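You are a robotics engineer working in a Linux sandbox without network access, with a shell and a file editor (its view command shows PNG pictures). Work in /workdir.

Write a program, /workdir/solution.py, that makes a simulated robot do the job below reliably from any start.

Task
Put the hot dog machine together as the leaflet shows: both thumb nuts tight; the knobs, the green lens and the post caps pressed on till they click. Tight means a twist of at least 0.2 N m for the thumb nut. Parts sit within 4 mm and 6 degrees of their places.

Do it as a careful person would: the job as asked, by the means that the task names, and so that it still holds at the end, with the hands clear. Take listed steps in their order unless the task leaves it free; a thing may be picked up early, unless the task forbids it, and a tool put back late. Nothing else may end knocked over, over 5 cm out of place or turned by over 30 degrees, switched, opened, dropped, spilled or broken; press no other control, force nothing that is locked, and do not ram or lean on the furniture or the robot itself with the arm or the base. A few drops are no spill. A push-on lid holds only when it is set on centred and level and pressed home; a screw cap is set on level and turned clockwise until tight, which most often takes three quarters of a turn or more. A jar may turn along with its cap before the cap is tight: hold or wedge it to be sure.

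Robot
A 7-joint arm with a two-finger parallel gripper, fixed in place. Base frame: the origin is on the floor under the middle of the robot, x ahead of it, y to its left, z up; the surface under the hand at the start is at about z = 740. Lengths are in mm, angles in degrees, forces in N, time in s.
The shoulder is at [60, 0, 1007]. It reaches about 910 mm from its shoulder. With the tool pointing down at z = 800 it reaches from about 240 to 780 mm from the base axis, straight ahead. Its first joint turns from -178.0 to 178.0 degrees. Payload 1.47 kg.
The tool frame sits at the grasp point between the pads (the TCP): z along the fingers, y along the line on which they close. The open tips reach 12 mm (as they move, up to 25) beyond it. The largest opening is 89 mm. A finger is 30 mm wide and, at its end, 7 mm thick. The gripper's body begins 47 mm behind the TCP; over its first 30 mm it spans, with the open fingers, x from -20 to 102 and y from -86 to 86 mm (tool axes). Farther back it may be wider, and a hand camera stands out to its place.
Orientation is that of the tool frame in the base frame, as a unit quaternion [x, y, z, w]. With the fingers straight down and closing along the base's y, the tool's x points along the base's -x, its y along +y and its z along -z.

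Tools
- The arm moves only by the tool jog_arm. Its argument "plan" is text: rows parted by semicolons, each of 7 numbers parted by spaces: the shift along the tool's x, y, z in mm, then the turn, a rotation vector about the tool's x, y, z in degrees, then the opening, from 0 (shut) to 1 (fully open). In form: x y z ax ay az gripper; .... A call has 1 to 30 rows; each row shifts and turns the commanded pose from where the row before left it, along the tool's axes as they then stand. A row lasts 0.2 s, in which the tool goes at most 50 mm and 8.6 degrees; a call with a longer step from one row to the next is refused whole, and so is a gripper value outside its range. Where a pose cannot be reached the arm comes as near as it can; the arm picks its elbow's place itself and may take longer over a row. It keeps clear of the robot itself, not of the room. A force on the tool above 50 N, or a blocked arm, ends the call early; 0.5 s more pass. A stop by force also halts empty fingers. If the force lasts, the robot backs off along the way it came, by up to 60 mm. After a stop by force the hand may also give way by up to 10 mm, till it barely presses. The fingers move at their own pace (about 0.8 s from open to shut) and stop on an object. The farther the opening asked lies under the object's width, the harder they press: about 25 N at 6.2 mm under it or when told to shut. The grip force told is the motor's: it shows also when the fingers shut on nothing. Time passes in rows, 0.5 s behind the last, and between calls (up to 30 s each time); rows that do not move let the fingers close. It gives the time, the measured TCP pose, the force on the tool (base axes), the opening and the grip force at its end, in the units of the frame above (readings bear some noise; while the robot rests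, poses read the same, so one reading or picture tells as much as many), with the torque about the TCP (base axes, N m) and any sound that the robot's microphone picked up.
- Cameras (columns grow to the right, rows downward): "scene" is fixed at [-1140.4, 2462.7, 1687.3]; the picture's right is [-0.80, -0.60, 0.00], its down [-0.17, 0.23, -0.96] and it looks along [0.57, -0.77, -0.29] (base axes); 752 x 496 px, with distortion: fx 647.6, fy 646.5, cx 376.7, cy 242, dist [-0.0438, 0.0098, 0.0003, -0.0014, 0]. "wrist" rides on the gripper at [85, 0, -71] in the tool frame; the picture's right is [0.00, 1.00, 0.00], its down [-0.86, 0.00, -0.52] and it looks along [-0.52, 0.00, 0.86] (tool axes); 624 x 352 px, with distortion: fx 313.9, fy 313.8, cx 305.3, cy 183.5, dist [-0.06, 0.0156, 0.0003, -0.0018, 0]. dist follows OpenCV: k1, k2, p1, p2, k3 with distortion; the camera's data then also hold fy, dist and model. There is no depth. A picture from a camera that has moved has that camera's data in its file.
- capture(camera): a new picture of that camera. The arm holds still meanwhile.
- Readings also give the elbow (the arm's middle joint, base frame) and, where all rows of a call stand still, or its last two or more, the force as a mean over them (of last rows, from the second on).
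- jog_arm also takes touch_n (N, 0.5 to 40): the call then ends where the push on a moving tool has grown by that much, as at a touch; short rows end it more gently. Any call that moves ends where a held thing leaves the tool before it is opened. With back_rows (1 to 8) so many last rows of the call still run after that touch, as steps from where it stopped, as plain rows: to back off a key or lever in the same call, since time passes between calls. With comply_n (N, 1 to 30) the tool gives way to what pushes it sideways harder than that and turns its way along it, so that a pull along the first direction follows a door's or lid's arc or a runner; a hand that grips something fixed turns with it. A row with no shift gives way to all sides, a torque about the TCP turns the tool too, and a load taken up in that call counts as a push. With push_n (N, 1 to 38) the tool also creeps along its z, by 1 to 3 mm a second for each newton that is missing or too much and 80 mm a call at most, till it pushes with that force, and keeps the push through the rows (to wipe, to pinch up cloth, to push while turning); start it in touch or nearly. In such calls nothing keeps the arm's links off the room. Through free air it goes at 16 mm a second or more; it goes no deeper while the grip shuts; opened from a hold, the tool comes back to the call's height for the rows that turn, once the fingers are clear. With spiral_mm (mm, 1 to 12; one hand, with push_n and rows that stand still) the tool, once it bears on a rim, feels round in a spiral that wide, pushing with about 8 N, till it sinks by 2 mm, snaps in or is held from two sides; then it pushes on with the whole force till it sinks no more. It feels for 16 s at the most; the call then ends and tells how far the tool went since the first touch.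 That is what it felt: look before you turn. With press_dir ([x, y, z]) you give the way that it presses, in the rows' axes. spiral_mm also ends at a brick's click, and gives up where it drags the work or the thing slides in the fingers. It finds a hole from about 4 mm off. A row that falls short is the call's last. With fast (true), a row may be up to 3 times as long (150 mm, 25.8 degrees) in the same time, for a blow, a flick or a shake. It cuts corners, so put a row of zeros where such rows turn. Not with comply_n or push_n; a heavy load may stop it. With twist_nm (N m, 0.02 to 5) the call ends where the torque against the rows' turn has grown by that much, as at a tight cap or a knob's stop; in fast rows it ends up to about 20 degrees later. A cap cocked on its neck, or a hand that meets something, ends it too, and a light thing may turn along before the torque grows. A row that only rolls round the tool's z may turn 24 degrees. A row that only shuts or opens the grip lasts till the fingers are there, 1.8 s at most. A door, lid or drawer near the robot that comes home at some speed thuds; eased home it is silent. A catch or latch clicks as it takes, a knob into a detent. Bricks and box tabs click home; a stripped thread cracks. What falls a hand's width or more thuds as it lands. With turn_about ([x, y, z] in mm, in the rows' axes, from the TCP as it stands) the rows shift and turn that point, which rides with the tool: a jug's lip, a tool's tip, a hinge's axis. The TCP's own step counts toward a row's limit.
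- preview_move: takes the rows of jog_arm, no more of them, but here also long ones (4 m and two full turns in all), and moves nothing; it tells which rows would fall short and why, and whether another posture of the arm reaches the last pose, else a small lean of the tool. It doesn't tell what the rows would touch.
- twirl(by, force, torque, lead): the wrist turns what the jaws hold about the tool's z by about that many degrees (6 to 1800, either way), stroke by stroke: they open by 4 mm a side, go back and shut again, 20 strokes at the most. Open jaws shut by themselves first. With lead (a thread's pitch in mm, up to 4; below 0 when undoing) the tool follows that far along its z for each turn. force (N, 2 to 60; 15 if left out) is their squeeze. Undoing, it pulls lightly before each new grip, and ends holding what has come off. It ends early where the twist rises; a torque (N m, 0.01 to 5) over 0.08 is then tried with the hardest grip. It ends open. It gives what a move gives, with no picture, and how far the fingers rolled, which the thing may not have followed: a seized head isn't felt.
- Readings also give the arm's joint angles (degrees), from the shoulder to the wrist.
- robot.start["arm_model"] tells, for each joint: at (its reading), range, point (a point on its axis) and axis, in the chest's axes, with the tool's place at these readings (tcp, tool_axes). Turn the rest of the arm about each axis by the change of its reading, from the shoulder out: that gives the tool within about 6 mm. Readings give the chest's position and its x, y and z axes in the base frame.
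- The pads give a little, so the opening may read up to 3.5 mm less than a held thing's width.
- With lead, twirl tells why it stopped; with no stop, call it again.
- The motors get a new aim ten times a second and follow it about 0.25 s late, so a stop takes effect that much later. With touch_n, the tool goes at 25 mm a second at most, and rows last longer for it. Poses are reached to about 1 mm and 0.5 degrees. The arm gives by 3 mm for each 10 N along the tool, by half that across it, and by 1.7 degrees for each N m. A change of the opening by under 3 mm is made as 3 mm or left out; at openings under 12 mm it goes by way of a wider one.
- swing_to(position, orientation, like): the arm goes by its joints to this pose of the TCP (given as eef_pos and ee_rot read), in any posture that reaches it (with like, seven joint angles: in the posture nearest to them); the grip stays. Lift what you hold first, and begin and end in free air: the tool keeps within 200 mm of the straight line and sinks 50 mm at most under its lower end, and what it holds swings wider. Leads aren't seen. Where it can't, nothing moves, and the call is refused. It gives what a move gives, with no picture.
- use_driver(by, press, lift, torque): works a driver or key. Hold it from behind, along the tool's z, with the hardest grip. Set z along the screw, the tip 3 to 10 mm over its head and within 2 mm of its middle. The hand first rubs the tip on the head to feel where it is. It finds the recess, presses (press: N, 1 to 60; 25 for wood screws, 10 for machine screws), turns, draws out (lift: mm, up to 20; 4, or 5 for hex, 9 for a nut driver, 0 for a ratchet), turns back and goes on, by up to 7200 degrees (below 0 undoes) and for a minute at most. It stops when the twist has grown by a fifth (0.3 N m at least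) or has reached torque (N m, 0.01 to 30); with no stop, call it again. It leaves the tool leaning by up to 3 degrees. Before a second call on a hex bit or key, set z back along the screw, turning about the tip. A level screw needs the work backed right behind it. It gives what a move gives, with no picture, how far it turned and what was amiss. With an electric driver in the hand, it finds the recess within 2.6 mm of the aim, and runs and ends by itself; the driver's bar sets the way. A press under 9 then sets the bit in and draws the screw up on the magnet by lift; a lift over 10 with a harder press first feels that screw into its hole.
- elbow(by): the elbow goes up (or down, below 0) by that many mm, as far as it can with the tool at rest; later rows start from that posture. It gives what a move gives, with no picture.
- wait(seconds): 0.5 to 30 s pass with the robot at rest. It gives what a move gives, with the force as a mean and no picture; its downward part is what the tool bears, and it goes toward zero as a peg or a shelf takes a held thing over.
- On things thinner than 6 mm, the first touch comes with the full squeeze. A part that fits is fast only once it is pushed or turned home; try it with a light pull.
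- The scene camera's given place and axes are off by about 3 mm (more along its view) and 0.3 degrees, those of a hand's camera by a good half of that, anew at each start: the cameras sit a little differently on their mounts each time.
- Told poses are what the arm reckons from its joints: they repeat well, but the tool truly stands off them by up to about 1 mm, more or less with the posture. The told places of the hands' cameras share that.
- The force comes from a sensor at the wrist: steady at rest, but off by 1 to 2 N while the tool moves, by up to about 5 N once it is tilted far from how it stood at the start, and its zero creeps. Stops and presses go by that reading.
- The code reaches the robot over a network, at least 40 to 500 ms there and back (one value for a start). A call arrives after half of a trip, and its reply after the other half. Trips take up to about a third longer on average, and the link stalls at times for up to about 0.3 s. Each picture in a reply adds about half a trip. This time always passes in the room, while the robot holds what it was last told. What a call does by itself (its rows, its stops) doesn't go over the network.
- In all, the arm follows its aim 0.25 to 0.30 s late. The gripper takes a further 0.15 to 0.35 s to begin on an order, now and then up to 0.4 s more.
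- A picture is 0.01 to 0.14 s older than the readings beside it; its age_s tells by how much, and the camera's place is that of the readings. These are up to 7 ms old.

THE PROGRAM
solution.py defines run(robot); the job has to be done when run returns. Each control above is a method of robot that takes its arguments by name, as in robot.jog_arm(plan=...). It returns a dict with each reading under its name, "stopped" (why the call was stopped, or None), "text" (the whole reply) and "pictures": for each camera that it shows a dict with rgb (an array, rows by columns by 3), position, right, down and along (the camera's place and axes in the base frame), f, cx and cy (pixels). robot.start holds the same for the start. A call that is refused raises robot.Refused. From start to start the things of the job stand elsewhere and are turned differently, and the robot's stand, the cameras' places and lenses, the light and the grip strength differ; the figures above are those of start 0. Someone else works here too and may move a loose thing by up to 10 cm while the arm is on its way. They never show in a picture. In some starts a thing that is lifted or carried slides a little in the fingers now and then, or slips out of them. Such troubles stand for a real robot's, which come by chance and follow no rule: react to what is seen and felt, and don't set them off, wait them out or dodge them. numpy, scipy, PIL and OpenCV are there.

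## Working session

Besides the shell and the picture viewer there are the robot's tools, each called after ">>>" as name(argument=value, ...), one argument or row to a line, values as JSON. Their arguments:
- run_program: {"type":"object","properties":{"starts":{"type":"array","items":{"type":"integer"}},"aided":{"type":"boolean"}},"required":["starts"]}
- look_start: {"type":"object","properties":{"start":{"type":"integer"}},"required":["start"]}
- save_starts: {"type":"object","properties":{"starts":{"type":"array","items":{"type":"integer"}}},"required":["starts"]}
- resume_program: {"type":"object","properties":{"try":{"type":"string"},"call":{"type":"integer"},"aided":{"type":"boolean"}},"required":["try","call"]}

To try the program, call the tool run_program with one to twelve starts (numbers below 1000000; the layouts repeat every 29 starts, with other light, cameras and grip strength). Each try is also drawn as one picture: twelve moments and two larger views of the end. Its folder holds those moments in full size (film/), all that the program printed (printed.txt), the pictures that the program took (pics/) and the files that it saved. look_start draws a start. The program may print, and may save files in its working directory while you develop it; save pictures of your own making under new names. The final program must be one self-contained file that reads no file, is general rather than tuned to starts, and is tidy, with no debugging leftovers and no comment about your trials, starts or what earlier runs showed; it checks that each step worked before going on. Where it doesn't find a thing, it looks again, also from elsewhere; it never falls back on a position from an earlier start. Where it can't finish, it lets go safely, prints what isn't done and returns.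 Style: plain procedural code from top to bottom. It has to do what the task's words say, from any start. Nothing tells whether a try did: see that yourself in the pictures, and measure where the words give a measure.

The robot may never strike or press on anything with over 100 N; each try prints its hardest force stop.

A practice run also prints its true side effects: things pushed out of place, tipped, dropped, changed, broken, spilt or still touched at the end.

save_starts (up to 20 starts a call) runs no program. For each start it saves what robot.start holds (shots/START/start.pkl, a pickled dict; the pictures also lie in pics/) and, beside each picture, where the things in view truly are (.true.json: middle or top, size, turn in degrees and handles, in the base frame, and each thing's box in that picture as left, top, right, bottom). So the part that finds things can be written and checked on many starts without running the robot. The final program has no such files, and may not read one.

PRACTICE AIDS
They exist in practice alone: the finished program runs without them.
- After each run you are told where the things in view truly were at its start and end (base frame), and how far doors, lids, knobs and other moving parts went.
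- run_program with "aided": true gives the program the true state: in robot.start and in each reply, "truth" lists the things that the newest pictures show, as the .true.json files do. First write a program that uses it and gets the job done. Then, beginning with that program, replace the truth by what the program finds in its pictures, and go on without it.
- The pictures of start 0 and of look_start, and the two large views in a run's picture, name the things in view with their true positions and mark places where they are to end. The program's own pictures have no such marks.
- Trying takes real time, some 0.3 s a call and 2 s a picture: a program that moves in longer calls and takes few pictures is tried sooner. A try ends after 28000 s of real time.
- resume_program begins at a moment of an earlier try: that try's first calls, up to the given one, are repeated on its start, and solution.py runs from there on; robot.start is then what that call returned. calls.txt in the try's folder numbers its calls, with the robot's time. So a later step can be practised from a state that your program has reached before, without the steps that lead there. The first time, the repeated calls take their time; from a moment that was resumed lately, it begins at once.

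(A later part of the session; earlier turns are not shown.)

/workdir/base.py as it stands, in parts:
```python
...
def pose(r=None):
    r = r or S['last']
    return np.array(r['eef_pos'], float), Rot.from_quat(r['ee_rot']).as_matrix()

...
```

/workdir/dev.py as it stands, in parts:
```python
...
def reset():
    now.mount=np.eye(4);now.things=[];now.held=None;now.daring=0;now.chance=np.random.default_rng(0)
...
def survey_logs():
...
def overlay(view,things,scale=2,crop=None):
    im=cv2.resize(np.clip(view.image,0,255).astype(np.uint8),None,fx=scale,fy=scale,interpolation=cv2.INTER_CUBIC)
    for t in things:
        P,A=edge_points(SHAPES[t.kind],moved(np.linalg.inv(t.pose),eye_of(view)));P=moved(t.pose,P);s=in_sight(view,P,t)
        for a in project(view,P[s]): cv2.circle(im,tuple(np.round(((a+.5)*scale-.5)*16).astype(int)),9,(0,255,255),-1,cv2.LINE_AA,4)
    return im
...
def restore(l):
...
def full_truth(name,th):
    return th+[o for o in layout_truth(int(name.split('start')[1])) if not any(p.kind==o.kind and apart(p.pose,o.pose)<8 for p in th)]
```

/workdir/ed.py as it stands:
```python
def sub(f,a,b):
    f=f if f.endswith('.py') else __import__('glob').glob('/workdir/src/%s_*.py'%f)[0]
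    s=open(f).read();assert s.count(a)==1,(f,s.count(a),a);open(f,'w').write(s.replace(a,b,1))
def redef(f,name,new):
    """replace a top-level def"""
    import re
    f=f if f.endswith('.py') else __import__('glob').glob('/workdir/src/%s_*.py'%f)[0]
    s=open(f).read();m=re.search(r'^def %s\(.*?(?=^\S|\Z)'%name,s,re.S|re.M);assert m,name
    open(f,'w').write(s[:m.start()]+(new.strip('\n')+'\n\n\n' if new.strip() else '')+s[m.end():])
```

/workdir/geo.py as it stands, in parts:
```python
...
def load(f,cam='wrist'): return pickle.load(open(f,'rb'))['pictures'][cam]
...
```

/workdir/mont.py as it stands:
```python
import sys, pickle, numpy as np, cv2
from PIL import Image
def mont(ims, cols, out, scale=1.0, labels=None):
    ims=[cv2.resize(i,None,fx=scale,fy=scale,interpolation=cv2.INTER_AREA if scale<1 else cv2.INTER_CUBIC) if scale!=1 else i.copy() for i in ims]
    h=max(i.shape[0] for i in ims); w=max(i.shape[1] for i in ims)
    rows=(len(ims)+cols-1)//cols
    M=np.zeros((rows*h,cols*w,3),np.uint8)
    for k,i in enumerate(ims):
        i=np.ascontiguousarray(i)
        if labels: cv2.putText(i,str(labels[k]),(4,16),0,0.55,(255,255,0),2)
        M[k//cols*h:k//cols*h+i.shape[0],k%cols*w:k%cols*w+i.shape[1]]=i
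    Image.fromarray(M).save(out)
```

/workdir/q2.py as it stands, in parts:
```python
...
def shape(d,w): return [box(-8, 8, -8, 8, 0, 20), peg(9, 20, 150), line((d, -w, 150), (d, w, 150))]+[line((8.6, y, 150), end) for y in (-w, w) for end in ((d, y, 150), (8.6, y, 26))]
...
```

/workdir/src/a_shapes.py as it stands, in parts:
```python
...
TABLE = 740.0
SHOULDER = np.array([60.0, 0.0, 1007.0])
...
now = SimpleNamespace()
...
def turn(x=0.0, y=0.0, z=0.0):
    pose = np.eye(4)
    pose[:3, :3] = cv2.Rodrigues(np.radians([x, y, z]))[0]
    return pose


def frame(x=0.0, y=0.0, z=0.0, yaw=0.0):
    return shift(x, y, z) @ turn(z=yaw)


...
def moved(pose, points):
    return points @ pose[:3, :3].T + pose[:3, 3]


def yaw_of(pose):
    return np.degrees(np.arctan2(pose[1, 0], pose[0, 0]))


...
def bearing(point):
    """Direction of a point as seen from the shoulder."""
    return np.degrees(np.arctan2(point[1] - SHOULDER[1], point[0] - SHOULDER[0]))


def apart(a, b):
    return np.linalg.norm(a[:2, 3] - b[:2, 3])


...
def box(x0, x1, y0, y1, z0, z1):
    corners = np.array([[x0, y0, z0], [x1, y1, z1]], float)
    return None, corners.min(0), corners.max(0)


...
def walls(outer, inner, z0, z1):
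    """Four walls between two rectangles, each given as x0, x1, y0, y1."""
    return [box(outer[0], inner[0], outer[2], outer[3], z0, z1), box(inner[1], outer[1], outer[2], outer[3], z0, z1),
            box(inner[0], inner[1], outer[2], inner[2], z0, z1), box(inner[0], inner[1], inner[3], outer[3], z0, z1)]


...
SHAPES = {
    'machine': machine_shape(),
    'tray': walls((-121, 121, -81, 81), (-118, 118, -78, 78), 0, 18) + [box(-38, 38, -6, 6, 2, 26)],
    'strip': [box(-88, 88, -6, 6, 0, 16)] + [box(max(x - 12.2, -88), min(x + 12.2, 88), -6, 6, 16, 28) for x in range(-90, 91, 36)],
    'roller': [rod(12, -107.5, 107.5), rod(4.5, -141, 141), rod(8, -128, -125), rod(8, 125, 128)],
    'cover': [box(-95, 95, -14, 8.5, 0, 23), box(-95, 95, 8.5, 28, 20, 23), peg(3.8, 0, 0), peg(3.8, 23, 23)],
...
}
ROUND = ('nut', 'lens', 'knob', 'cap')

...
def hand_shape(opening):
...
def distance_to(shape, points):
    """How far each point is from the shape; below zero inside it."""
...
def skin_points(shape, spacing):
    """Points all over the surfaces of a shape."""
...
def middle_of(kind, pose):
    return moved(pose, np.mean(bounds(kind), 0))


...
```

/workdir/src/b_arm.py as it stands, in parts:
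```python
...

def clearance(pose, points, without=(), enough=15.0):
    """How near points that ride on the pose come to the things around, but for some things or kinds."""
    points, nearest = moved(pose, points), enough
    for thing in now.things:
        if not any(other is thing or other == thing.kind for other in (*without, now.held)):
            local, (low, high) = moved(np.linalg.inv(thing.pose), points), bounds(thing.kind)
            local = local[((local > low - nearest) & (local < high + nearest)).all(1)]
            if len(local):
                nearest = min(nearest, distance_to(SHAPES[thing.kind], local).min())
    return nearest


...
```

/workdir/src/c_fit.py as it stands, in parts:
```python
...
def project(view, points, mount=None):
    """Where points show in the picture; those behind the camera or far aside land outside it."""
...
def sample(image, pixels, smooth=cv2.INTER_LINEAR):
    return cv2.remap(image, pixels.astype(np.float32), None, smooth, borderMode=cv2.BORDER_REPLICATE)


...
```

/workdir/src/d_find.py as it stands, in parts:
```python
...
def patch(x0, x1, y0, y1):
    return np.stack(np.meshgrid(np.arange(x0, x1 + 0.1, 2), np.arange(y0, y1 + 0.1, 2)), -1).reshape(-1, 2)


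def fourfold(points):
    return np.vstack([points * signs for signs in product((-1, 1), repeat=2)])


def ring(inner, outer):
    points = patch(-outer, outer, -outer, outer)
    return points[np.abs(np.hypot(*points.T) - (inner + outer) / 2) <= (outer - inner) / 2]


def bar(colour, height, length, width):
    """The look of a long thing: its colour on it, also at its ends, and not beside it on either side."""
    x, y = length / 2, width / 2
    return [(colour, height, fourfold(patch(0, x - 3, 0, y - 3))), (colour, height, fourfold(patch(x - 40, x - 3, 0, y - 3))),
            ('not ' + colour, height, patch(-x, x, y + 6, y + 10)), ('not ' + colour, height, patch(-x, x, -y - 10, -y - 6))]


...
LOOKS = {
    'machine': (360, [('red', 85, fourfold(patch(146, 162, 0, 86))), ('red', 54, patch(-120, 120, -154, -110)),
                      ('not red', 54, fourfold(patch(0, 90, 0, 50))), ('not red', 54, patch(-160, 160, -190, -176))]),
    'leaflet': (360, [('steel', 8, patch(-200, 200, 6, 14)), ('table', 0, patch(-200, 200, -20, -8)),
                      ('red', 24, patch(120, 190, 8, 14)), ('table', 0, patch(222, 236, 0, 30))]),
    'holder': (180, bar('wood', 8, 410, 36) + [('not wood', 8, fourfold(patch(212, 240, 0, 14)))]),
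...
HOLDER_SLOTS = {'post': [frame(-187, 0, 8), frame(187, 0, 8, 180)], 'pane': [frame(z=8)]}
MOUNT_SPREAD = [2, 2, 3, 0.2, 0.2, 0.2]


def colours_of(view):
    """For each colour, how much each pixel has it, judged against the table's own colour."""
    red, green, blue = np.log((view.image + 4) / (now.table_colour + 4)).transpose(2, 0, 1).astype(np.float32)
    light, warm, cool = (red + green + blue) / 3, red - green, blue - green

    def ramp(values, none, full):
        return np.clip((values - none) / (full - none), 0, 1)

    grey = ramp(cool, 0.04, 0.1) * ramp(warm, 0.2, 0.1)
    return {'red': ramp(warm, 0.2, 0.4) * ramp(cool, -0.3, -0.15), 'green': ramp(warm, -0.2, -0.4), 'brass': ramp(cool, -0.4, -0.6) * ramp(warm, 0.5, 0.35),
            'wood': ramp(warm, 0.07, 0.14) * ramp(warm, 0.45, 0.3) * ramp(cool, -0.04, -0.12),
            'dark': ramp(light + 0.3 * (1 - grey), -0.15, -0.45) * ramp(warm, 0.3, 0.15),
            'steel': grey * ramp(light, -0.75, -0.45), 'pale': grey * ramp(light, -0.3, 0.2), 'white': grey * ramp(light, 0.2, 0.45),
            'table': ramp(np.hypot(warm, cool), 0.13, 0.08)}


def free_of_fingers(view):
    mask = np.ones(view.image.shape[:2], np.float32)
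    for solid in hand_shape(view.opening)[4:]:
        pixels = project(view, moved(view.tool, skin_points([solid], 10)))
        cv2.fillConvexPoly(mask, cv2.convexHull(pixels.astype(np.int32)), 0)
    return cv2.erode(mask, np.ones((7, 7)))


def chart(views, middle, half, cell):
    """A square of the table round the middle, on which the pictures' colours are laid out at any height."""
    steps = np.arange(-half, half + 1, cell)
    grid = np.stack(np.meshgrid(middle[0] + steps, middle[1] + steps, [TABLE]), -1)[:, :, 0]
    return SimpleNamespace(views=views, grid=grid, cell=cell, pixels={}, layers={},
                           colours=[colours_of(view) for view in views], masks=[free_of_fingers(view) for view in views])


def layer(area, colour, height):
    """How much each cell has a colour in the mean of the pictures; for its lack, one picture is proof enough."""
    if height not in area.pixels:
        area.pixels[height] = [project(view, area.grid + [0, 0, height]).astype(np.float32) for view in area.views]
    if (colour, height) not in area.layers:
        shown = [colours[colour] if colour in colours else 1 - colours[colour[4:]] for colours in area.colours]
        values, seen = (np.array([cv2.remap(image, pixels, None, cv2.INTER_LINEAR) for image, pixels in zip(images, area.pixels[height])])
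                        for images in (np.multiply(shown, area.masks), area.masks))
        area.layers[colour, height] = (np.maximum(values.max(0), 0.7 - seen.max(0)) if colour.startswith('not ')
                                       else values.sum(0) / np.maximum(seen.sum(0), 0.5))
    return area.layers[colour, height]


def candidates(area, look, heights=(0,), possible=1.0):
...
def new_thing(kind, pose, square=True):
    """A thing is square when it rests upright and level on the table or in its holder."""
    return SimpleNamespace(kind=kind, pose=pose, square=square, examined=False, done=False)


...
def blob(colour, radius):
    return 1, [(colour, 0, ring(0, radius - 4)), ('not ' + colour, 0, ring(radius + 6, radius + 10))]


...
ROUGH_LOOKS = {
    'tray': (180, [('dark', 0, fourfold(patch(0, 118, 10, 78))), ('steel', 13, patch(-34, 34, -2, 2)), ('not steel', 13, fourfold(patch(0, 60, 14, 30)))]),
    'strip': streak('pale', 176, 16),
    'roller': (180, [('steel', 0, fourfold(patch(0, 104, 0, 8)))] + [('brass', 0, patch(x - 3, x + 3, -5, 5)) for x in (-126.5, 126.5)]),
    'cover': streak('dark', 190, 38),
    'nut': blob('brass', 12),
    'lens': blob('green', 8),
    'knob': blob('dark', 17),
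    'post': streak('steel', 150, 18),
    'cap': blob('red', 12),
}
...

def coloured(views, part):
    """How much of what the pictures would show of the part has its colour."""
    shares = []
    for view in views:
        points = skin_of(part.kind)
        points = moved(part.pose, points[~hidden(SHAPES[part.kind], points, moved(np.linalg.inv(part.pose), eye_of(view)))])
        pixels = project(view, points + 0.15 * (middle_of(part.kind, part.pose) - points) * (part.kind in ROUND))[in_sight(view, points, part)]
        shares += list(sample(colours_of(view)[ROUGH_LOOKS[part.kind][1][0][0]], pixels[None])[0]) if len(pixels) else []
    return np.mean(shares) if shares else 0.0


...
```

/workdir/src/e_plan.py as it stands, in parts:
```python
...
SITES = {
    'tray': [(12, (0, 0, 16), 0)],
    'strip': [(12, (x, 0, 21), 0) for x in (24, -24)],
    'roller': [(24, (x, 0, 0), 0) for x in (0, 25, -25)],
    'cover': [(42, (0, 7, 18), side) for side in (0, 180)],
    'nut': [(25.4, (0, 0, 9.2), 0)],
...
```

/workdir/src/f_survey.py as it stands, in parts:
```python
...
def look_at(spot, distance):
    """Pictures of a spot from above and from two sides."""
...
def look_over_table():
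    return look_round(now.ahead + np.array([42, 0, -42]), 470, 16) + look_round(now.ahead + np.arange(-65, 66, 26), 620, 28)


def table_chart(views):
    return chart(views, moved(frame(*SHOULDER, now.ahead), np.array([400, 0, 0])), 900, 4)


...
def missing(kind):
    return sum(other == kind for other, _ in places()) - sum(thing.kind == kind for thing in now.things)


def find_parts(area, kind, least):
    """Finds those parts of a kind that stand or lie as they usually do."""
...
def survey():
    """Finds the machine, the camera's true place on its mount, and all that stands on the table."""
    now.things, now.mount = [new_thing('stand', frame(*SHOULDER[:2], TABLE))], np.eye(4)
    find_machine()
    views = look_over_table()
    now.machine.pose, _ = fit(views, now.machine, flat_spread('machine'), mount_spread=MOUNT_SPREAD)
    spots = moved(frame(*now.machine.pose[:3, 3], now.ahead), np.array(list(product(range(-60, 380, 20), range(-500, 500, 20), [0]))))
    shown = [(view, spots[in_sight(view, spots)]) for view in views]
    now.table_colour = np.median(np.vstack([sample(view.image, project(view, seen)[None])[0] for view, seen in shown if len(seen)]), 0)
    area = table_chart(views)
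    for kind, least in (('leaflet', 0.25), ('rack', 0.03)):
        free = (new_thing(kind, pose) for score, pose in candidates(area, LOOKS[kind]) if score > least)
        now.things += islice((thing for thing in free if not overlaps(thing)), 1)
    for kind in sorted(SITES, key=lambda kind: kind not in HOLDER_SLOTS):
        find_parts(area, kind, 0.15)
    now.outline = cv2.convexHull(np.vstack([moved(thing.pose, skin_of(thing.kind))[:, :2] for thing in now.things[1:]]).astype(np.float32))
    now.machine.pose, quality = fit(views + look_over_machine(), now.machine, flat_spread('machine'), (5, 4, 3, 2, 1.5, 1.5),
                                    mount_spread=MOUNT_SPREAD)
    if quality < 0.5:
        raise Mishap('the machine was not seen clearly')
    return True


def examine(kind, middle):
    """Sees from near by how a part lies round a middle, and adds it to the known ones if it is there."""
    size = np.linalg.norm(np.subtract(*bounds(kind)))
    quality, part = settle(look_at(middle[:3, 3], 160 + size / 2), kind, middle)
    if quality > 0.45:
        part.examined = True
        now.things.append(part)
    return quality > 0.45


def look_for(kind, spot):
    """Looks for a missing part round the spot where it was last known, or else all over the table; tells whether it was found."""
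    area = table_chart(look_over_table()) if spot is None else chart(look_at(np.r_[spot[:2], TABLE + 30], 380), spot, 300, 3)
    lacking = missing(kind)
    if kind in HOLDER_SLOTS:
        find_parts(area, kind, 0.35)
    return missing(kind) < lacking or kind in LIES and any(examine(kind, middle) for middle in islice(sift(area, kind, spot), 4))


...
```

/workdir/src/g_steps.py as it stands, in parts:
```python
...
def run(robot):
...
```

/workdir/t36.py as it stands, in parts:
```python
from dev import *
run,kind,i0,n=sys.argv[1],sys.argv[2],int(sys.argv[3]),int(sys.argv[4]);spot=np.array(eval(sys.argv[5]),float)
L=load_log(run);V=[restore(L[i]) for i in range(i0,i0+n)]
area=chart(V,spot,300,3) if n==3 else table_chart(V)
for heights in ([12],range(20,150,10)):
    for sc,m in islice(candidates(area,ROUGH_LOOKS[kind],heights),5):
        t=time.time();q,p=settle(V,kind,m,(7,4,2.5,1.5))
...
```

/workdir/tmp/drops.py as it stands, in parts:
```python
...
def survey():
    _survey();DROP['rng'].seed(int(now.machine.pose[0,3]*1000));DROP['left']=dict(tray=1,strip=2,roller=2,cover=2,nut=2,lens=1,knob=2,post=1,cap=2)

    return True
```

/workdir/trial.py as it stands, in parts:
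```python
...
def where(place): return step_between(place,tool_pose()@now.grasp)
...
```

View /workdir/tmp/a.png

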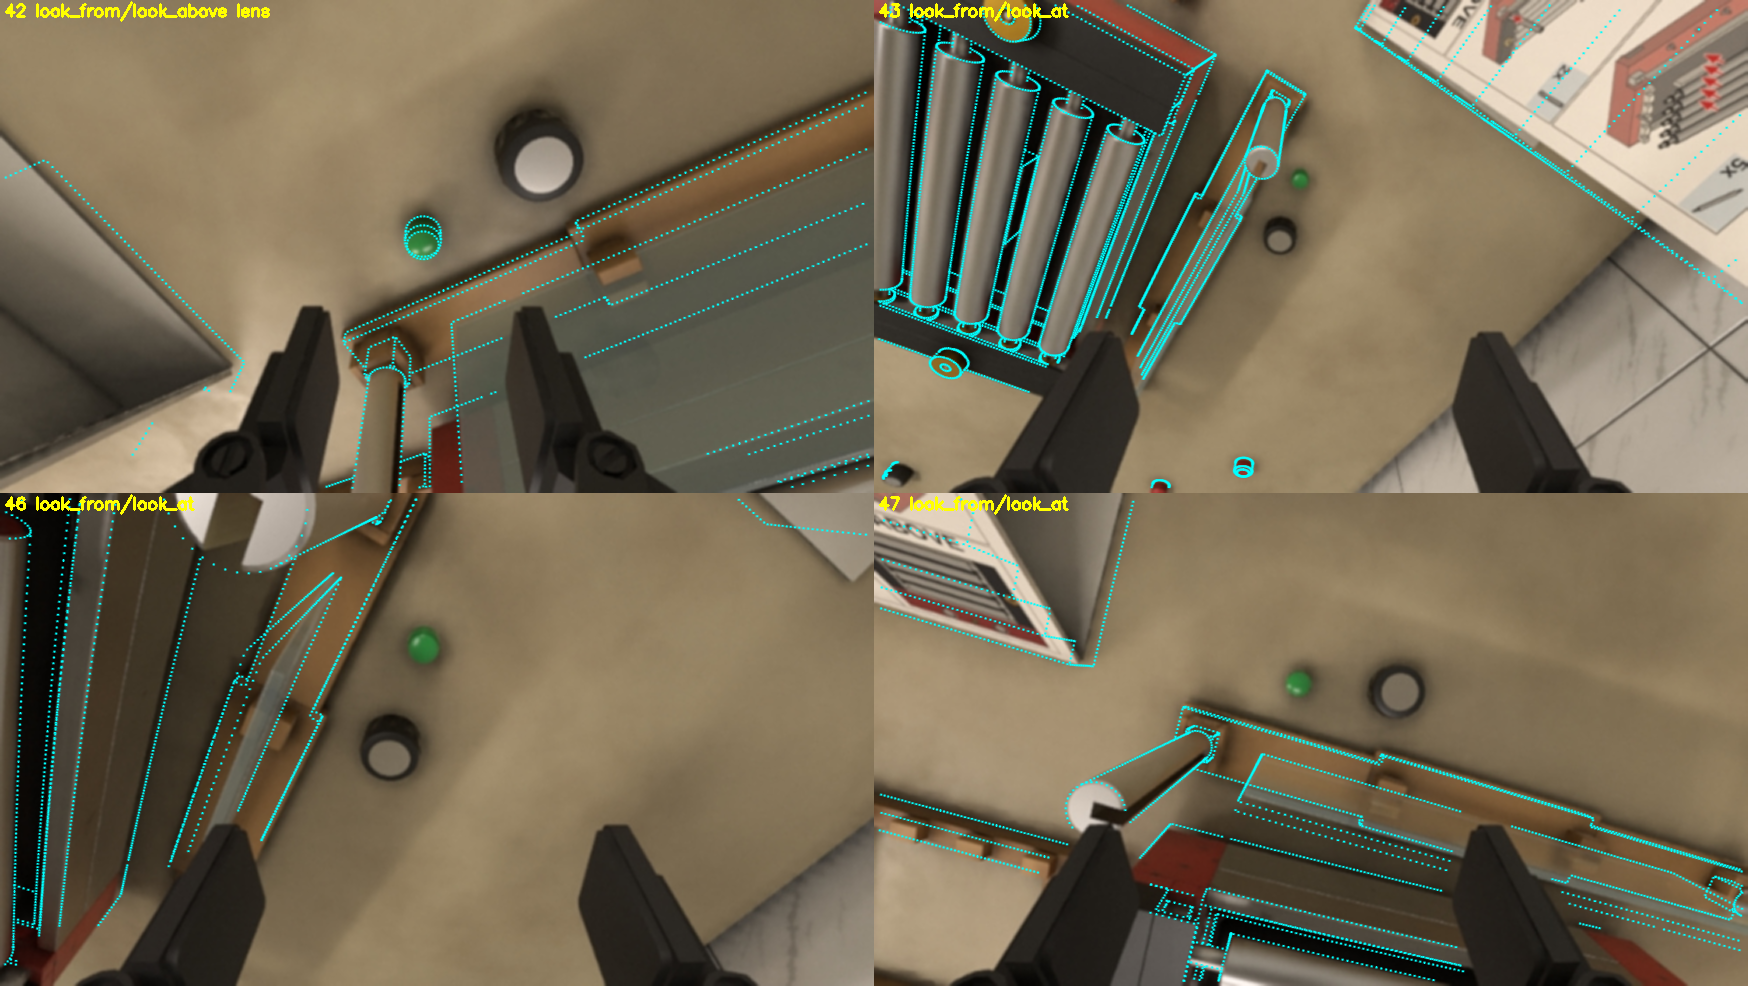

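```bash
cd /workdir && cat ed.py && python3 - <<'E'
from ed import *
sub('a',"ROUND = ('nut', 'lens', 'knob', 'cap')","""# The room that things take up; the pane is thin and may lean.
BULK = SHAPES | {'pane': [box(-148, 148, -7, 7, 0, 112)]}
ROUND = ('nut', 'lens', 'knob', 'cap')""")
sub('a',"'tray': walls((-121, 121, -81, 81), (-118, 118, -78, 78), 0, 18) + [box(-38, 38, -6, 6, 2, 26)],","'tray': walls((-121, 121, -81, 81), (-118, 118, -78, 78), 0, 18) + [box(-118, 118, -78, 78, 0, 2), box(-38, 38, -6, 6, 2, 26)],")
sub('b',"""            local = local[((local > low - nearest) & (local < high + nearest)).all(1)]
            if len(local):
                nearest = min(nearest, distance_to(SHAPES[thing.kind], local).min())""","""            local = local[((local > low - 20) & (local < high + 20)).all(1)]
            if len(local):
                nearest = min(nearest, distance_to(BULK[thing.kind], local).min())""")
sub('b','''def clearance(pose, points, without=(), enough=15.0):
    """How near points that ride on the pose come to the things around, but for some things or kinds."""
    points, nearest = moved(pose, points), enough''','''def clearance(pose, points, without=()):
    """How near points that ride on the pose come to the things around, up to 15 mm, but for some things or kinds."""
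    points, nearest = moved(pose, points), 15.0''')
redef('d','colours_of','''def outline_on(mask, view, shape, pose, value):
    for solid in shape:
        cv2.fillConvexPoly(mask, cv2.convexHull(project(view, moved(pose, skin_points([solid], 10))).astype(np.int32)), value)


def free_of_fingers(view):
    mask = np.ones(view.image.shape[:2], np.float32)
    outline_on(mask, view, hand_shape(view.opening)[4:], view.tool, 0)
    return cv2.erode(mask, np.ones((7, 7)))


def novelty(view, kind):
    """How much each pixel counts in the search for a kind: little where a known thing of the same colour is."""
    mask, alike = np.ones(view.image.shape[:2], np.float32), next((kinds for kinds in ALIKE if kind in kinds), (kind,)) + ('leaflet',)
    for thing in sorted(now.things, key=lambda thing: middle_of(thing.kind, thing.pose)[2]):
        if thing.kind in alike or thing.kind not in ('stand', 'pane'):
            outline_on(mask, view, SHAPES[thing.kind], thing.pose, 0.2 if thing.kind in alike else 1)
    return cv2.erode(mask, np.ones((5, 5)))


def colours_of(view, sought=None):
    """For each colour, how much each pixel has it, judged against the table's own colour."""
    red, green, blue = np.log((view.image + 4) / (now.table_colour + 4)).transpose(2, 0, 1).astype(np.float32)
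    light, warm, cool = (red + green + blue) / 3, red - green, blue - green

    def ramp(values, none, full):
        return np.clip((values - none) / (full - none), 0, 1)

    grey = ramp(cool, 0.04, 0.1) * ramp(warm, 0.2, 0.1)
    colours = {'red': ramp(warm, 0.2, 0.4) * ramp(cool, -0.3, -0.15), 'green': ramp(warm, -0.2, -0.4),
               'brass': ramp(cool, -0.4, -0.6) * ramp(warm, 0.5, 0.35), 'wood': ramp(warm, 0.07, 0.14) * ramp(warm, 0.45, 0.3) * ramp(cool, -0.04, -0.12),
               'dark': ramp(light + 0.3 * (1 - grey), -0.15, -0.45) * ramp(warm, 0.3, 0.15), 'steel': grey * ramp(light, -0.75, -0.45),
               'pale': grey * ramp(light, -0.3, 0.2), 'white': grey * ramp(light, 0.2, 0.45), 'table': ramp(np.hypot(warm, cool), 0.13, 0.08)}
    if sought in ROUGH_LOOKS:
        colours[colour_of(sought)] *= novelty(view, sought)
    return colours
''')
s=open('src/d_find.py').read()
old='''def free_of_fingers(view):
    mask = np.ones(view.image.shape[:2], np.float32)
    for solid in hand_shape(view.opening)[4:]:
        pixels = project(view, moved(view.tool, skin_points([solid], 10)))
        cv2.fillConvexPoly(mask, cv2.convexHull(pixels.astype(np.int32)), 0)
    return cv2.erode(mask, np.ones((7, 7)))


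'''
assert old in s;open('src/d_find.py','w').write(s.replace(old,''))
sub('d',"def chart(views, middle, half, cell):","def chart(views, middle, half, cell, sought=None):")
sub('d',"colours=[colours_of(view) for view in views]","colours=[colours_of(view, sought) for view in views]")
sub('d',"MOUNT_SPREAD = [2, 2, 3, 0.2, 0.2, 0.2]","ALIKE = [('tray', 'cover', 'knob'), ('strip', 'roller', 'post', 'pane'), ('machine', 'cap')]\nMOUNT_SPREAD = [2, 2, 3, 0.2, 0.2, 0.2]")
sub('d',"""    'roller': (180, [('steel', 0, fourfold(patch(0, 104, 0, 8)))] + [('brass', 0, patch(x - 3, x + 3, -5, 5)) for x in (-126.5, 126.5)]),""","""    'roller': (180, bar('steel', 0, 215, 24) + [('not steel', 0, fourfold(patch(114, 140, 10, 14)))]),""")
sub('d',"""    'knob': blob('dark', 17),""","""    'knob': (1, [('dark', 0, ring(11, 15)), ('not dark', 0, ring(23, 27))]),""")
sub('d','''def coloured(views, part):''','''def colour_of(kind):
    return ROUGH_LOOKS[kind][1][0][0]


def coloured(views, part):''')
sub('d',"colours_of(view)[ROUGH_LOOKS[part.kind][1][0][0]]","colours_of(view, part.kind)[colour_of(part.kind)]")
sub('f','''def table_chart(views):
    return chart(views, moved(frame(*SHOULDER, now.ahead), np.array([400, 0, 0])), 900, 4)''','''def table_chart(views, sought=None):
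    return chart(views, moved(frame(*SHOULDER, now.ahead), np.array([400, 0, 0])), 900, 4, sought)''')
sub('f',"area = table_chart(look_over_table()) if spot is None else chart(look_at(np.r_[spot[:2], TABLE + 30], 380), spot, 300, 3)","area = table_chart(look_over_table(), kind) if spot is None else chart(look_at(np.r_[spot[:2], TABLE + 30], 380), spot, 300, 3, kind)")
sub('f','''    if quality > 0.45:
        part.examined = True
        now.things.append(part)
    return quality > 0.45''','''    if quality < 0.6 - 0.03 * now.daring:
        return False
    part.examined = True
    now.things.append(part)
    return True''')
E
sed -i 's/area=chart(V,spot,300,3) if n==3 else table_chart(V)/area=chart(V,spot,300,3,kind) if n==3 else table_chart(V,kind)/; s/,heights),5)/,heights),3)/' t36.py
python3 t36.py 023_start23 roller 41 3 465,525,764; echo; python3 t36.py 023_start23 roller 44 9 465,525,764; echo;  python3 t36.py 023_start3 knob 72 3 408,-282,764; echo; python3 t36.py 023_start19 knob 72 3 292,-248,764; echo; python3 t36.py 023_start8 knob 67 9 292,-248,764
```

```text
def sub(f,a,b):
    f=f if f.endswith('.py') else __import__('glob').glob('/workdir/src/%s_*.py'%f)[0]
    s=open(f).read();assert s.count(a)==1,(f,s.count(a),a);open(f,'w').write(s.replace(a,b,1))
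def redef(f,name,new):
    """replace a top-level def"""
    import re
    f=f if f.endswith('.py') else __import__('glob').glob('/workdir/src/%s_*.py'%f)[0]
    s=open(f).read();m=re.search(r'^def %s\(.*?(?=^\S|\Z)'%name,s,re.S|re.M);assert m,name
    open(f,'w').write(s[:m.start()]+(new.strip('\n')+'\n\n\n' if new.strip() else '')+s[m.end():])
0.78 [468. 525. 752.] 179 clr 15.0 q0.60 (array([465., 524., 760.]), 5) 1.4s
0.50 [648. 678. 752.] 87 clr 15.0 q0.55 (array([649., 673., 764.]), 0) 1.3s
0.41 [639. 558. 752.] 85 clr 15.0 q0.48 (array([640., 558., 764.]), 0) 1.2s
0.88 [462. 525. 770.] 179 clr 15.0 q0.71 (array([466., 524., 764.]), 7) 2.4s
0.50 [645. 666. 760.] 87 clr 15.0 q0.52 (array([649., 666., 752.]), 0) 1.3s
0.34 [582. 528. 760.] 2 clr 15.0 q0.40 (array([575., 527., 752.]), 0) 1.3s

0.64 [468. 531. 752.] 174 clr 15.0 q0.62 (array([465., 527., 758.]), 4) 2.6s
0.39 [640. 563. 752.] 83 clr 15.0 q0.51 (array([637., 566., 764.]), 0) 2.4s
0.36 [ 412. -521.  752.] 177 clr 15.0 q0.25 (array([ 404., -519.,  764.]), 0) 2.9s
0.79 [464. 523. 770.] 177 clr 15.0 q0.59 (array([465., 523., 767.]), 4) 4.2s
0.43 [ 392. -493.  870.] 179 clr 15.0 q0.16 (array([ 384., -496.,  865.]), 13) 2.4s
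0.38 [496. 203. 810.] 88 clr -2.0 q0.00 None 2.5s

0.76 [ 462. -282.  752.] 0 clr 15.0 q0.92 (array([ 461., -282.,  750.]), 0) 2.2s
0.65 [ 225. -102.  752.] 0 clr 15.0 q0.28 (array([ 229., -101.,  757.]), 90) 2.1s
0.64 [ 186. -120.  752.] 0 clr 15.0 q0.31 (array([ 188., -124.,  757.]), 90) 2.0s
0.89 [ 462. -282.  760.] 0 clr 15.0 q0.92 (array([ 461., -282.,  750.]), 0) 2.3s
0.64 [ 195. -120.  760.] 0 clr 15.0 q0.31 (array([ 193., -122.,  761.]), 91) 2.1s
0.62 [ 228. -108.  760.] 0 clr 15.0 q0.30 (array([ 229., -106.,  757.]), 90) 2.2s

0.68 [ 292. -254.  752.] 0 clr 15.0 q0.90 (array([ 291., -255.,  750.]), 0) 2.3s
0.67 [ 148. -155.  752.] 0 clr 15.0 q0.30 (array([ 147., -156.,  757.]), 90) 2.4s
0.63 [ 148. -134.  752.] 0 clr 15.0 q0.28 (array([ 153., -132.,  757.]), 90) 2.4s
0.70 [ 292. -254.  760.] 0 clr 15.0 q0.90 (array([ 291., -255.,  750.]), 0) 2.4s
0.67 [ 148. -155.  800.] 0 clr 15.0 q0.29 (array([ 146., -152.,  792.]), 93) 3.6s
0.66 [ 148. -134.  810.] 0 clr 15.0 q0.25 (array([ 153., -136.,  820.]), 90) 3.6s

0.71 [568.   5. 752.] 0 clr 15.0 q0.34 (array([569.,   5., 757.]), 90) 5.3s
0.70 [572. -35. 752.] 0 clr 15.0 q0.32 (array([570., -38., 757.]), 90) 5.3s
0.70 [568.  25. 752.] 0 clr 15.0 q0.38 (array([570.,  27., 757.]), 90) 5.4s
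0.76 [568.  -3. 800.] 0 clr 15.0 q0.25 (array([566.,  -2., 804.]), 66) 9.0s
0.73 [572. -31. 770.] 0 clr 15.0 q0.38 (array([568., -33., 757.]), 90) 11.7s
0.72 [568.  17. 770.] 0 clr 15.0 q0.36 (array([570.,  18., 757.]), 90) 10.8s
```

```bash
cd /workdir && grep -l "survey_logs" t*.py; ls runs | tr '\n' ' '; echo; cat $(grep -l "survey_logs" t*.py | sort -V | tail -1)
```

```text
t10.py
t11.py
t13.py
t15.py
t16.py
t17.py
t18.py
t19.py
t20.py
t21.py
t22.py
t23.py
t8.py
t9.py
002_start1 004_start0 005_start0 006_start18 007_start18 008_start18 009_start29 009_start30 009_start34 009_start45 010_start31 010_start34 010_start38 010_start40 010_start43 010_start48 010_start49 010_start51 010_start52 010_start53 010_start54 010_start57 011_start2 012_start1 012_start2 013_start1 014_start0 014_start1 014_start23 014_start24 014_start3 014_start4 015_start4 016_start0 016_start1 016_start23 016_start24 016_start3 016_start4 017_start1 018_start1 019_start1 020_start0 020_start1 020_start24 020_start3 021_start0 021_start1 021_start24 021_start3 022_start0 022_start1 022_start16 022_start24 022_start3 022_start5 023_start0 023_start19 023_start23 023_start3 023_start5 023_start8 
from dev import *
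P=pickle.load(open('tmp/prep.pkl','rb'));ims=[];lab=[]
for name,vs,th in survey_logs():
    if name[-2:] not in sys.argv[1:]: continue
    reset();now.mount=P[name]['mount'];now.things=[new_thing(k,p) for k,p in pickle.load(open('tmp/things_%s.pkl'%name,'rb'))]
    far=[v for v in vs if v.tag=='far']
    for v in (far[-1],far[-2],far[1]): ims.append(overlay(v,[t for t in now.things if t.kind!='stand'],1));lab.append(name)
    print(name,[(t.kind,t.pose[:3,3].round(),round(yaw_of(t.pose))) for t in full_truth(name,th) if t.kind in('roller','strip','nut')])
mont(ims,3,'tmp/a.png',1,lab)
```

```bash
cd /workdir && cp -r src tmp/src_023 && cat > t38.py <<'E'
"""offline survey on all logs; prints misses against the truth and counts"""
from dev import *
def cases():
    P=pickle.load(open('tmp/prep.pkl','rb'))
    for name,vs,th in survey_logs():
        m=[p for k,p in pickle.load(open('tmp/things_%s.pkl'%name,'rb')) if k=='machine'][0]
        yield name,[v for v in vs if v.tag=='far'],m,full_truth(name,th),vs[:2]
    for f in sorted(glob.glob('runs/02[3-9]_start*/log.pkl')+glob.glob('runs/022_start*/log.pkl')+glob.glob('runs/0[3-9]?_start*/log.pkl')):
        L=pickle.load(open(f,'rb'));k=[i for i,l in enumerate(L) if 'look_over_table' in l['tag']][:9]
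        m=[t[1] for t in L[k[-1]+1]['things'] if t[0]=='machine'][0];vs=[restore(l) for l in L[:k[-1]+1]]
        th=[o for o in map(from_truth,L[0]['truth'] or []) if o];name=f.split('/')[1]
        yield name,vs[k[0]:],m,full_truth(name,th),vs[:2]
if __name__=='__main__':
  part,nparts=int(sys.argv[1]),int(sys.argv[2]);out={}
  for n,(name,far,m,th,first) in enumerate(cases()):
    if n%nparts!=part or (sys.argv[3:] and not any(a in name for a in sys.argv[3:])): continue
    reset();t0=time.time()
    def find_machine():
        now.table_colour=np.median([view.image[:100] for view in first],(0,1,2));now.machine=new_thing('machine',m);now.things.append(now.machine);now.ahead=bearing(m[:3,3])+(yaw_of(m)-bearing(m[:3,3]))%180-90
    look_over_table=lambda: far;look_over_machine=lambda: []
    try: survey()
    except Mishap as e: print(e)
    miss=[(t.kind,t.pose[:2,3].round().tolist()) for t in th if t.kind!='machine' and not any(o.kind==t.kind and apart(o.pose,t.pose)<16 for o in now.things)]
    print(name,'%.0fs'%(time.time()-t0),'lacking',{k:missing(k) for k in SITES if missing(k)},[k for k in('leaflet','rack','holder') if missing(k)!=-1],'missed',miss,[(t.kind,t.pose[:2,3].round().tolist()) for t in now.things if t.kind in ROUND and (t.pose[:2,3]@turn(z=now.ahead)[:2,0])<260],flush=True)
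E
export OMP_NUM_THREADS=1; (python3 t38.py 0 2 > tmp/s0.txt 2>&1 &  python3 t38.py 1 2 > tmp/s1.txt 2>&1; wait); sort tmp/s0.txt tmp/s1.txt
```

```text
                                       ^^^^^^^
                                       ^^^^^^^
             ~~~~~~~~~~^^^^^^^^^^^^^^^^^
             ~~~~~~~~~~^^^^^^^^^^^^^^^^^
         ~~~~~~^^
         ~~~~~~^^
    find_machine()
    find_machine()
    travel(drawn_in(shift(z=max(1130 - now.aim[2, 3], 0)) @ now.aim))
    travel(drawn_in(shift(z=max(1130 - now.aim[2, 3], 0)) @ now.aim))
    try: survey()
    try: survey()
    views += look_round(angles, 450, 16)
    views += look_round(angles, 450, 16)
    ~~~~~~~~~~~~^^
    ~~~~~~~~~~~~^^
  File "/workdir/src/f_survey.py", line 110, in survey
  File "/workdir/src/f_survey.py", line 110, in survey
  File "/workdir/src/f_survey.py", line 33, in look_round
  File "/workdir/src/f_survey.py", line 33, in look_round
  File "/workdir/src/f_survey.py", line 69, in find_machine
  File "/workdir/src/f_survey.py", line 69, in find_machine
  File "/workdir/t38.py", line 21, in <module>
  File "/workdir/t38.py", line 21, in <module>
AttributeError: 'types.SimpleNamespace' object has no attribute 'aim'
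AttributeError: 'types.SimpleNamespace' object has no attribute 'aim'
Traceback (most recent call last):
Traceback (most recent call last):
```

```bash
cd /workdir && python3 - <<'E'
s=open('t38.py').read()
s=s.replace("    look_over_table=lambda: far;look_over_machine=lambda: []\n","    import dev;dev.find_machine=find_machine;dev.look_over_table=lambda: far;dev.look_over_machine=lambda: []\n")
open('t38.py','w').write(s)
E
export OMP_NUM_THREADS=1; (python3 t38.py 0 2 > tmp/s0.txt 2>&1 &  python3 t38.py 1 2 > tmp/s1.txt 2>&1; wait); sort tmp/s0.txt tmp/s1.txt | tee tmp/survey_old.txt
```

```text
Still running in the background as job /tmp/bash_jobs.1000/8afd9470a82c (pid 6946).
```

```bash
cd /workdir && python3 - <<'E'
from ed import *
redef('d','outline_on','')
redef('d','free_of_fingers','')
redef('d','novelty','''def outlines(view, shape, pose):
    """For each solid of a shape, how high it reaches and its outline in the picture."""
    clouds = [moved(pose, skin_points([solid], 12)) for solid in shape]
    return [(cloud[:, 2].max(), cv2.convexHull(project(view, cloud).astype(np.int32))) for cloud in clouds]


def known_in(view, sought):
    """For each pixel, how high the known thing reaches that it shows, and whether that has the colour of the kind that is sought."""
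    alike = next((kinds for kinds in ALIKE if sought in kinds), (sought,)) + ('leaflet',)
    solids = [(top, outline, thing.kind) for thing in now.things[1:] for top, outline in outlines(view, SHAPES[thing.kind], thing.pose)]
    solids += [(2000, outline, 'finger') for _, outline in outlines(view, hand_shape(view.opening)[4:], view.tool)]
    tops, same = np.zeros((2,) + view.image.shape[:2], np.float32)
    for top, outline, kind in sorted(solids, key=lambda solid: solid[0]):
        cv2.fillConvexPoly(tops, outline, top)
        if kind in alike or kind != 'pane':
            cv2.fillConvexPoly(same, outline, kind in alike)
    return np.where(cv2.dilate(tops, np.ones((7, 7))) == 2000, 2000, tops), cv2.dilate(same, np.ones((7, 7)))
''')
sub('d','def colours_of(view, sought=None):','def colours_of(view):')
sub('d',"""    colours = {'red': ramp(warm, 0.2, 0.4) * ramp(cool, -0.3, -0.15), 'green': ramp(warm, -0.2, -0.4),
               'brass': ramp(cool, -0.4, -0.6) * ramp(warm, 0.5, 0.35), 'wood': ramp(warm, 0.07, 0.14) * ramp(warm, 0.45, 0.3) * ramp(cool, -0.04, -0.12),
               'dark': ramp(light + 0.3 * (1 - grey), -0.15, -0.45) * ramp(warm, 0.3, 0.15), 'steel': grey * ramp(light, -0.75, -0.45),
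               'pale': grey * ramp(light, -0.3, 0.2), 'white': grey * ramp(light, 0.2, 0.45), 'table': ramp(np.hypot(warm, cool), 0.13, 0.08)}
    if sought in ROUGH_LOOKS:
        colours[colour_of(sought)] *= novelty(view, sought)
    return colours
""","""    return {'red': ramp(warm, 0.2, 0.4) * ramp(cool, -0.3, -0.15), 'green': ramp(warm, -0.2, -0.4),
            'brass': ramp(cool, -0.4, -0.6) * ramp(warm, 0.5, 0.35), 'wood': ramp(warm, 0.07, 0.14) * ramp(warm, 0.45, 0.3) * ramp(cool, -0.04, -0.12),
            'dark': ramp(light + 0.3 * (1 - grey), -0.15, -0.45) * ramp(warm, 0.3, 0.15), 'steel': grey * ramp(light, -0.75, -0.45),
            'pale': grey * ramp(light, -0.3, 0.2), 'white': grey * ramp(light, 0.2, 0.45), 'table': ramp(np.hypot(warm, cool), 0.13, 0.08)}


def clues(view, sought):
    \"\"\"The picture's colours, with that of a sought part dimmed where a known thing explains it, and the known things' heights.\"\"\"
    colours, (tops, same) = colours_of(view), known_in(view, sought)
    if sought in ROUGH_LOOKS:
        colours[colour_of(sought)] *= 1 - 0.8 * same
    return colours, tops
""")
redef('d','chart','''def chart(views, middle, half, cell, sought=None):
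    """A square of the table round the middle, on which the pictures' colours are laid out at any height."""
    steps = np.arange(-half, half + 1, cell)
    grid = np.stack(np.meshgrid(middle[0] + steps, middle[1] + steps, [TABLE]), -1)[:, :, 0]
    return SimpleNamespace(views=views, grid=grid, cell=cell, clues=[clues(view, sought) for view in views], layers={})
''')
redef('d','layer','''def layer(area, colour, height):
    """How much each cell has a colour in the mean of the pictures that show it; for its lack, one picture is proof enough."""
    if (colour, height) not in area.layers:
        name, shares, seen = colour.split()[-1], [], []
        for view, (colours, tops) in zip(area.views, area.clues):
            pixels = project(view, area.grid + [0, 0, height]).astype(np.float32)
            shares.append(sample(colours[name], pixels))
            seen.append(cv2.remap(tops, pixels, None, cv2.INTER_NEAREST, borderValue=2000) < TABLE + height + 12)
        shares, seen = np.array(shares), np.array(seen)
        area.layers[name, height] = (shares * seen).sum(0) / np.maximum(seen.sum(0), 1, dtype=np.float32)
        area.layers['not ' + name, height] = np.where(seen.any(0), ((1 - shares) * seen).max(0), np.float32(0.7))
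    return area.layers[colour, height]
''')
sub('d',"colours_of(view, part.kind)[colour_of(part.kind)]","clues(view, part.kind)[0][colour_of(part.kind)]")
redef('d','blob','''def blob(colour, inner, outer):
    """The look of a small thing: its colour on it, and not on any side of it."""
    around = ring(outer + 9, outer + 13)
    return 1, [(colour, 0, ring(inner, outer))] + [('not ' + colour, 0, around[around @ way > 0.7 * outer + 7]) for way in fourfold(np.array([[0.7, 0.7]]))]
''')
sub('d',"""    'nut': blob('brass', 12),
    'lens': blob('green', 8),
    'knob': (1, [('dark', 0, ring(11, 15)), ('not dark', 0, ring(23, 27))]),""","""    'nut': blob('brass', 0, 8),
    'lens': blob('green', 0, 4),
    'knob': blob('dark', 11, 15),""")
sub('d',"'cap': blob('red', 12),","'cap': blob('red', 0, 8),")
sub('f',"""        find_parts(area, kind, 0.15)""","""        find_parts(table_chart(views, kind), kind, 0.15)""")
E
sleep 240; cat tmp/s0.txt tmp/s1.txt | wc -l
```

```text
23
```

```bash
cd /workdir && cat tmp/survey_old.txt | sed 's/lacking {} \[\] missed \[\] \[\]/ok/'; export OMP_NUM_THREADS=1; cat > t39.py <<'E'
import cProfile,pstats,sys
sys.argv=['t38.py','0','1','023_start8']
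cProfile.run(open('t38.py').read(),'tmp/prof');pstats.Stats('tmp/prof').sort_stats('cumtime').print_stats(18)
E
python3 t39.py | cut -c1-150 | grep -v '^$' | head -26
```

```text
009_start29 60s ok
009_start30 59s lacking {} [] missed [('roller', [399.0, 192.0])] []
009_start45 63s ok
010_start31 63s lacking {'roller': 1} [] missed [('roller', [416.0, 263.0]), ('roller', [416.0, 173.0]), ('strip', [325.0, 419.0])] []
010_start34 59s ok
010_start38 58s ok
010_start40 62s ok
010_start43 60s ok
010_start48 64s ok
010_start49 65s lacking {} [] missed [('roller', [385.0, 225.0]), ('roller', [385.0, 181.0])] []
010_start51 61s lacking {'roller': 1} [] missed [('roller', [319.0, 466.0]), ('roller', [323.0, 334.0]), ('strip', [330.0, 558.0])] []
010_start52 60s lacking {'tray': 1, 'nut': 1} [] missed [('tray', [355.0, -80.0])] []
010_start53 62s lacking {'tray': 1} ['rack'] missed [('tray', [340.0, -87.0]), ('roller', [348.0, 518.0]), ('roller', [353.0, 428.0]), ('strip', [395.0, 765.0]), ('cover', [330.0, -220.0])] []
010_start54 64s ok
010_start57 59s lacking {'tray': 1} [] missed [('tray', [337.0, -160.0])] []
022_start0 81s ok
022_start1 85s ok
022_start16 87s ok
022_start24 84s ok
022_start3 85s ok
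022_start5 87s ok
023_start0 87s ok
023_start19 82s ok
023_start23 79s lacking {} ['leaflet'] missed [] []
023_start3 81s ok
023_start5 80s ok
023_start8 77s ok
023_start8 96s lacking {} [] missed [] []
Sun Dec 27 06:19:30 2026    tmp/prof
         28328370 function calls (28312868 primitive calls) in 97.928 seconds
   Ordered by: cumulative time
   List reduced from 2356 to 18 due to restriction <18>
   ncalls  tottime  percall  cumtime  percall filename:lineno(function)
    400/1    0.005    0.000   97.945   97.945 {built-in method builtins.exec}
        1    0.010    0.010   95.784   95.784 /workdir/src/f_survey.py:107(survey)
       10    0.004    0.000   74.814    7.481 /workdir/src/f_survey.py:96(find_parts)
       10    0.009    0.001   73.467    7.347 /workdir/src/d_find.py:152(find)
      114    0.462    0.004   51.899    0.455 /workdir/src/c_fit.py:73(fit)
       87    1.542    0.018   39.676    0.456 /workdir/src/d_find.py:112(candidates)
     4041   33.789    0.008   33.789    0.008 {filter2D}
       77    0.001    0.000   28.394    0.369 /workdir/src/d_find.py:157(<genexpr>)
    59040   10.711    0.000   25.054    0.000 /workdir/src/a_shapes.py:178(hidden)
     5148    0.642    0.000   23.383    0.005 /workdir/src/c_fit.py:40(in_sight)
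     5139    2.260    0.000   19.130    0.004 /workdir/src/a_shapes.py:197(edge_points)
  2622622   15.613    0.000   15.613    0.000 {method 'reduce' of 'numpy.ufunc' objects}
        4    0.000    0.000   11.404    2.851 /workdir/src/f_survey.py:119(<genexpr>)
        4    0.000    0.000   11.388    2.847 /workdir/src/f_survey.py:118(<genexpr>)
    57616    4.337    0.000    7.645    0.000 /workdir/src/c_fit.py:24(project)
   928010    0.358    0.000    7.390    0.000 {method 'max' of 'numpy.ndarray' objects}
  1247607    0.504    0.000    6.037    0.000 {method 'min' of 'numpy.ndarray' objects}
```

```bash
cd /workdir && cat > t40.py <<'E'
"""t40.py name kind...: survey with details of find for kinds"""
import t38,dev
from dev import *
name=sys.argv[1];K=sys.argv[2].split(',')
_c=dev.candidates;_f=dev.fit
def cand(area,look,*a):
    k=[k for k in LOOKS if LOOKS[k] is look]
    for i,(s,p) in enumerate(_c(area,look,*a)):
        if k and k[0] in K and i<8: print(' cand',k[0],'%.2f'%s,p[:3,3].round(),round(yaw_of(p)))
        yield s,p
def fit2(views,thing,*a,**k):
    p,q=_f(views,thing,*a,**k)
    if thing.kind in K: print('   fit',p[:3,3].round(),round(yaw_of(p)),'q%.2f'%q)
    return p,q
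dev.candidates=cand;dev.fit=fit2
_fp=dev.find_parts
dev.find_parts=lambda area,kind,least: _fp(area,kind,least) if kind in K or kind in HOLDER_SLOTS else None
for nm,far,m,th,first in t38.cases():
    if name not in nm: continue
    reset()
    def find_machine():
        now.table_colour=np.median([view.image[:100] for view in first],(0,1,2));now.machine=new_thing('machine',m);now.things.append(now.machine);now.ahead=bearing(m[:3,3])+(yaw_of(m)-bearing(m[:3,3]))%180-90
    dev.find_machine=find_machine;dev.look_over_table=lambda: far;dev.look_over_machine=lambda: []
    survey();print([(t.kind,t.pose[:3,3].round(),round(yaw_of(t.pose))) for t in th if t.kind in K])
    if sys.argv[3:]: mont([overlay(far[int(i)],now.things[1:],1.5) for i in sys.argv[3:]],2,'tmp/a.png',1,sys.argv[3:])
    break
E
export OMP_NUM_THREADS=1; python3 t40.py 010_start52 tray & python3 t40.py 023_start23 leaflet 0 7 8 6 > tmp/o2.txt; wait; cat tmp/o2.txt
```

```text
 cand tray 0.05 [ 340. -241.  740.] 80
 cand tray 0.04 [376. 531. 740.] 0
[('tray', array([355., -80., 740.]), 0)]
 cand leaflet 0.17 [636. 663. 740.] -93
 cand leaflet 0.10 [ 268. -257.  740.] 12
 cand leaflet 0.09 [716. 463. 740.] 109
 cand leaflet 0.09 [752. 455. 740.] 121
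 cand leaflet 0.08 [772. 463. 740.] 128
 cand leaflet 0.08 [ 256. -237.  740.] 4
 cand leaflet 0.08 [660. 671. 740.] -102
 cand leaflet 0.07 [612. 651. 740.] -83
[]
```

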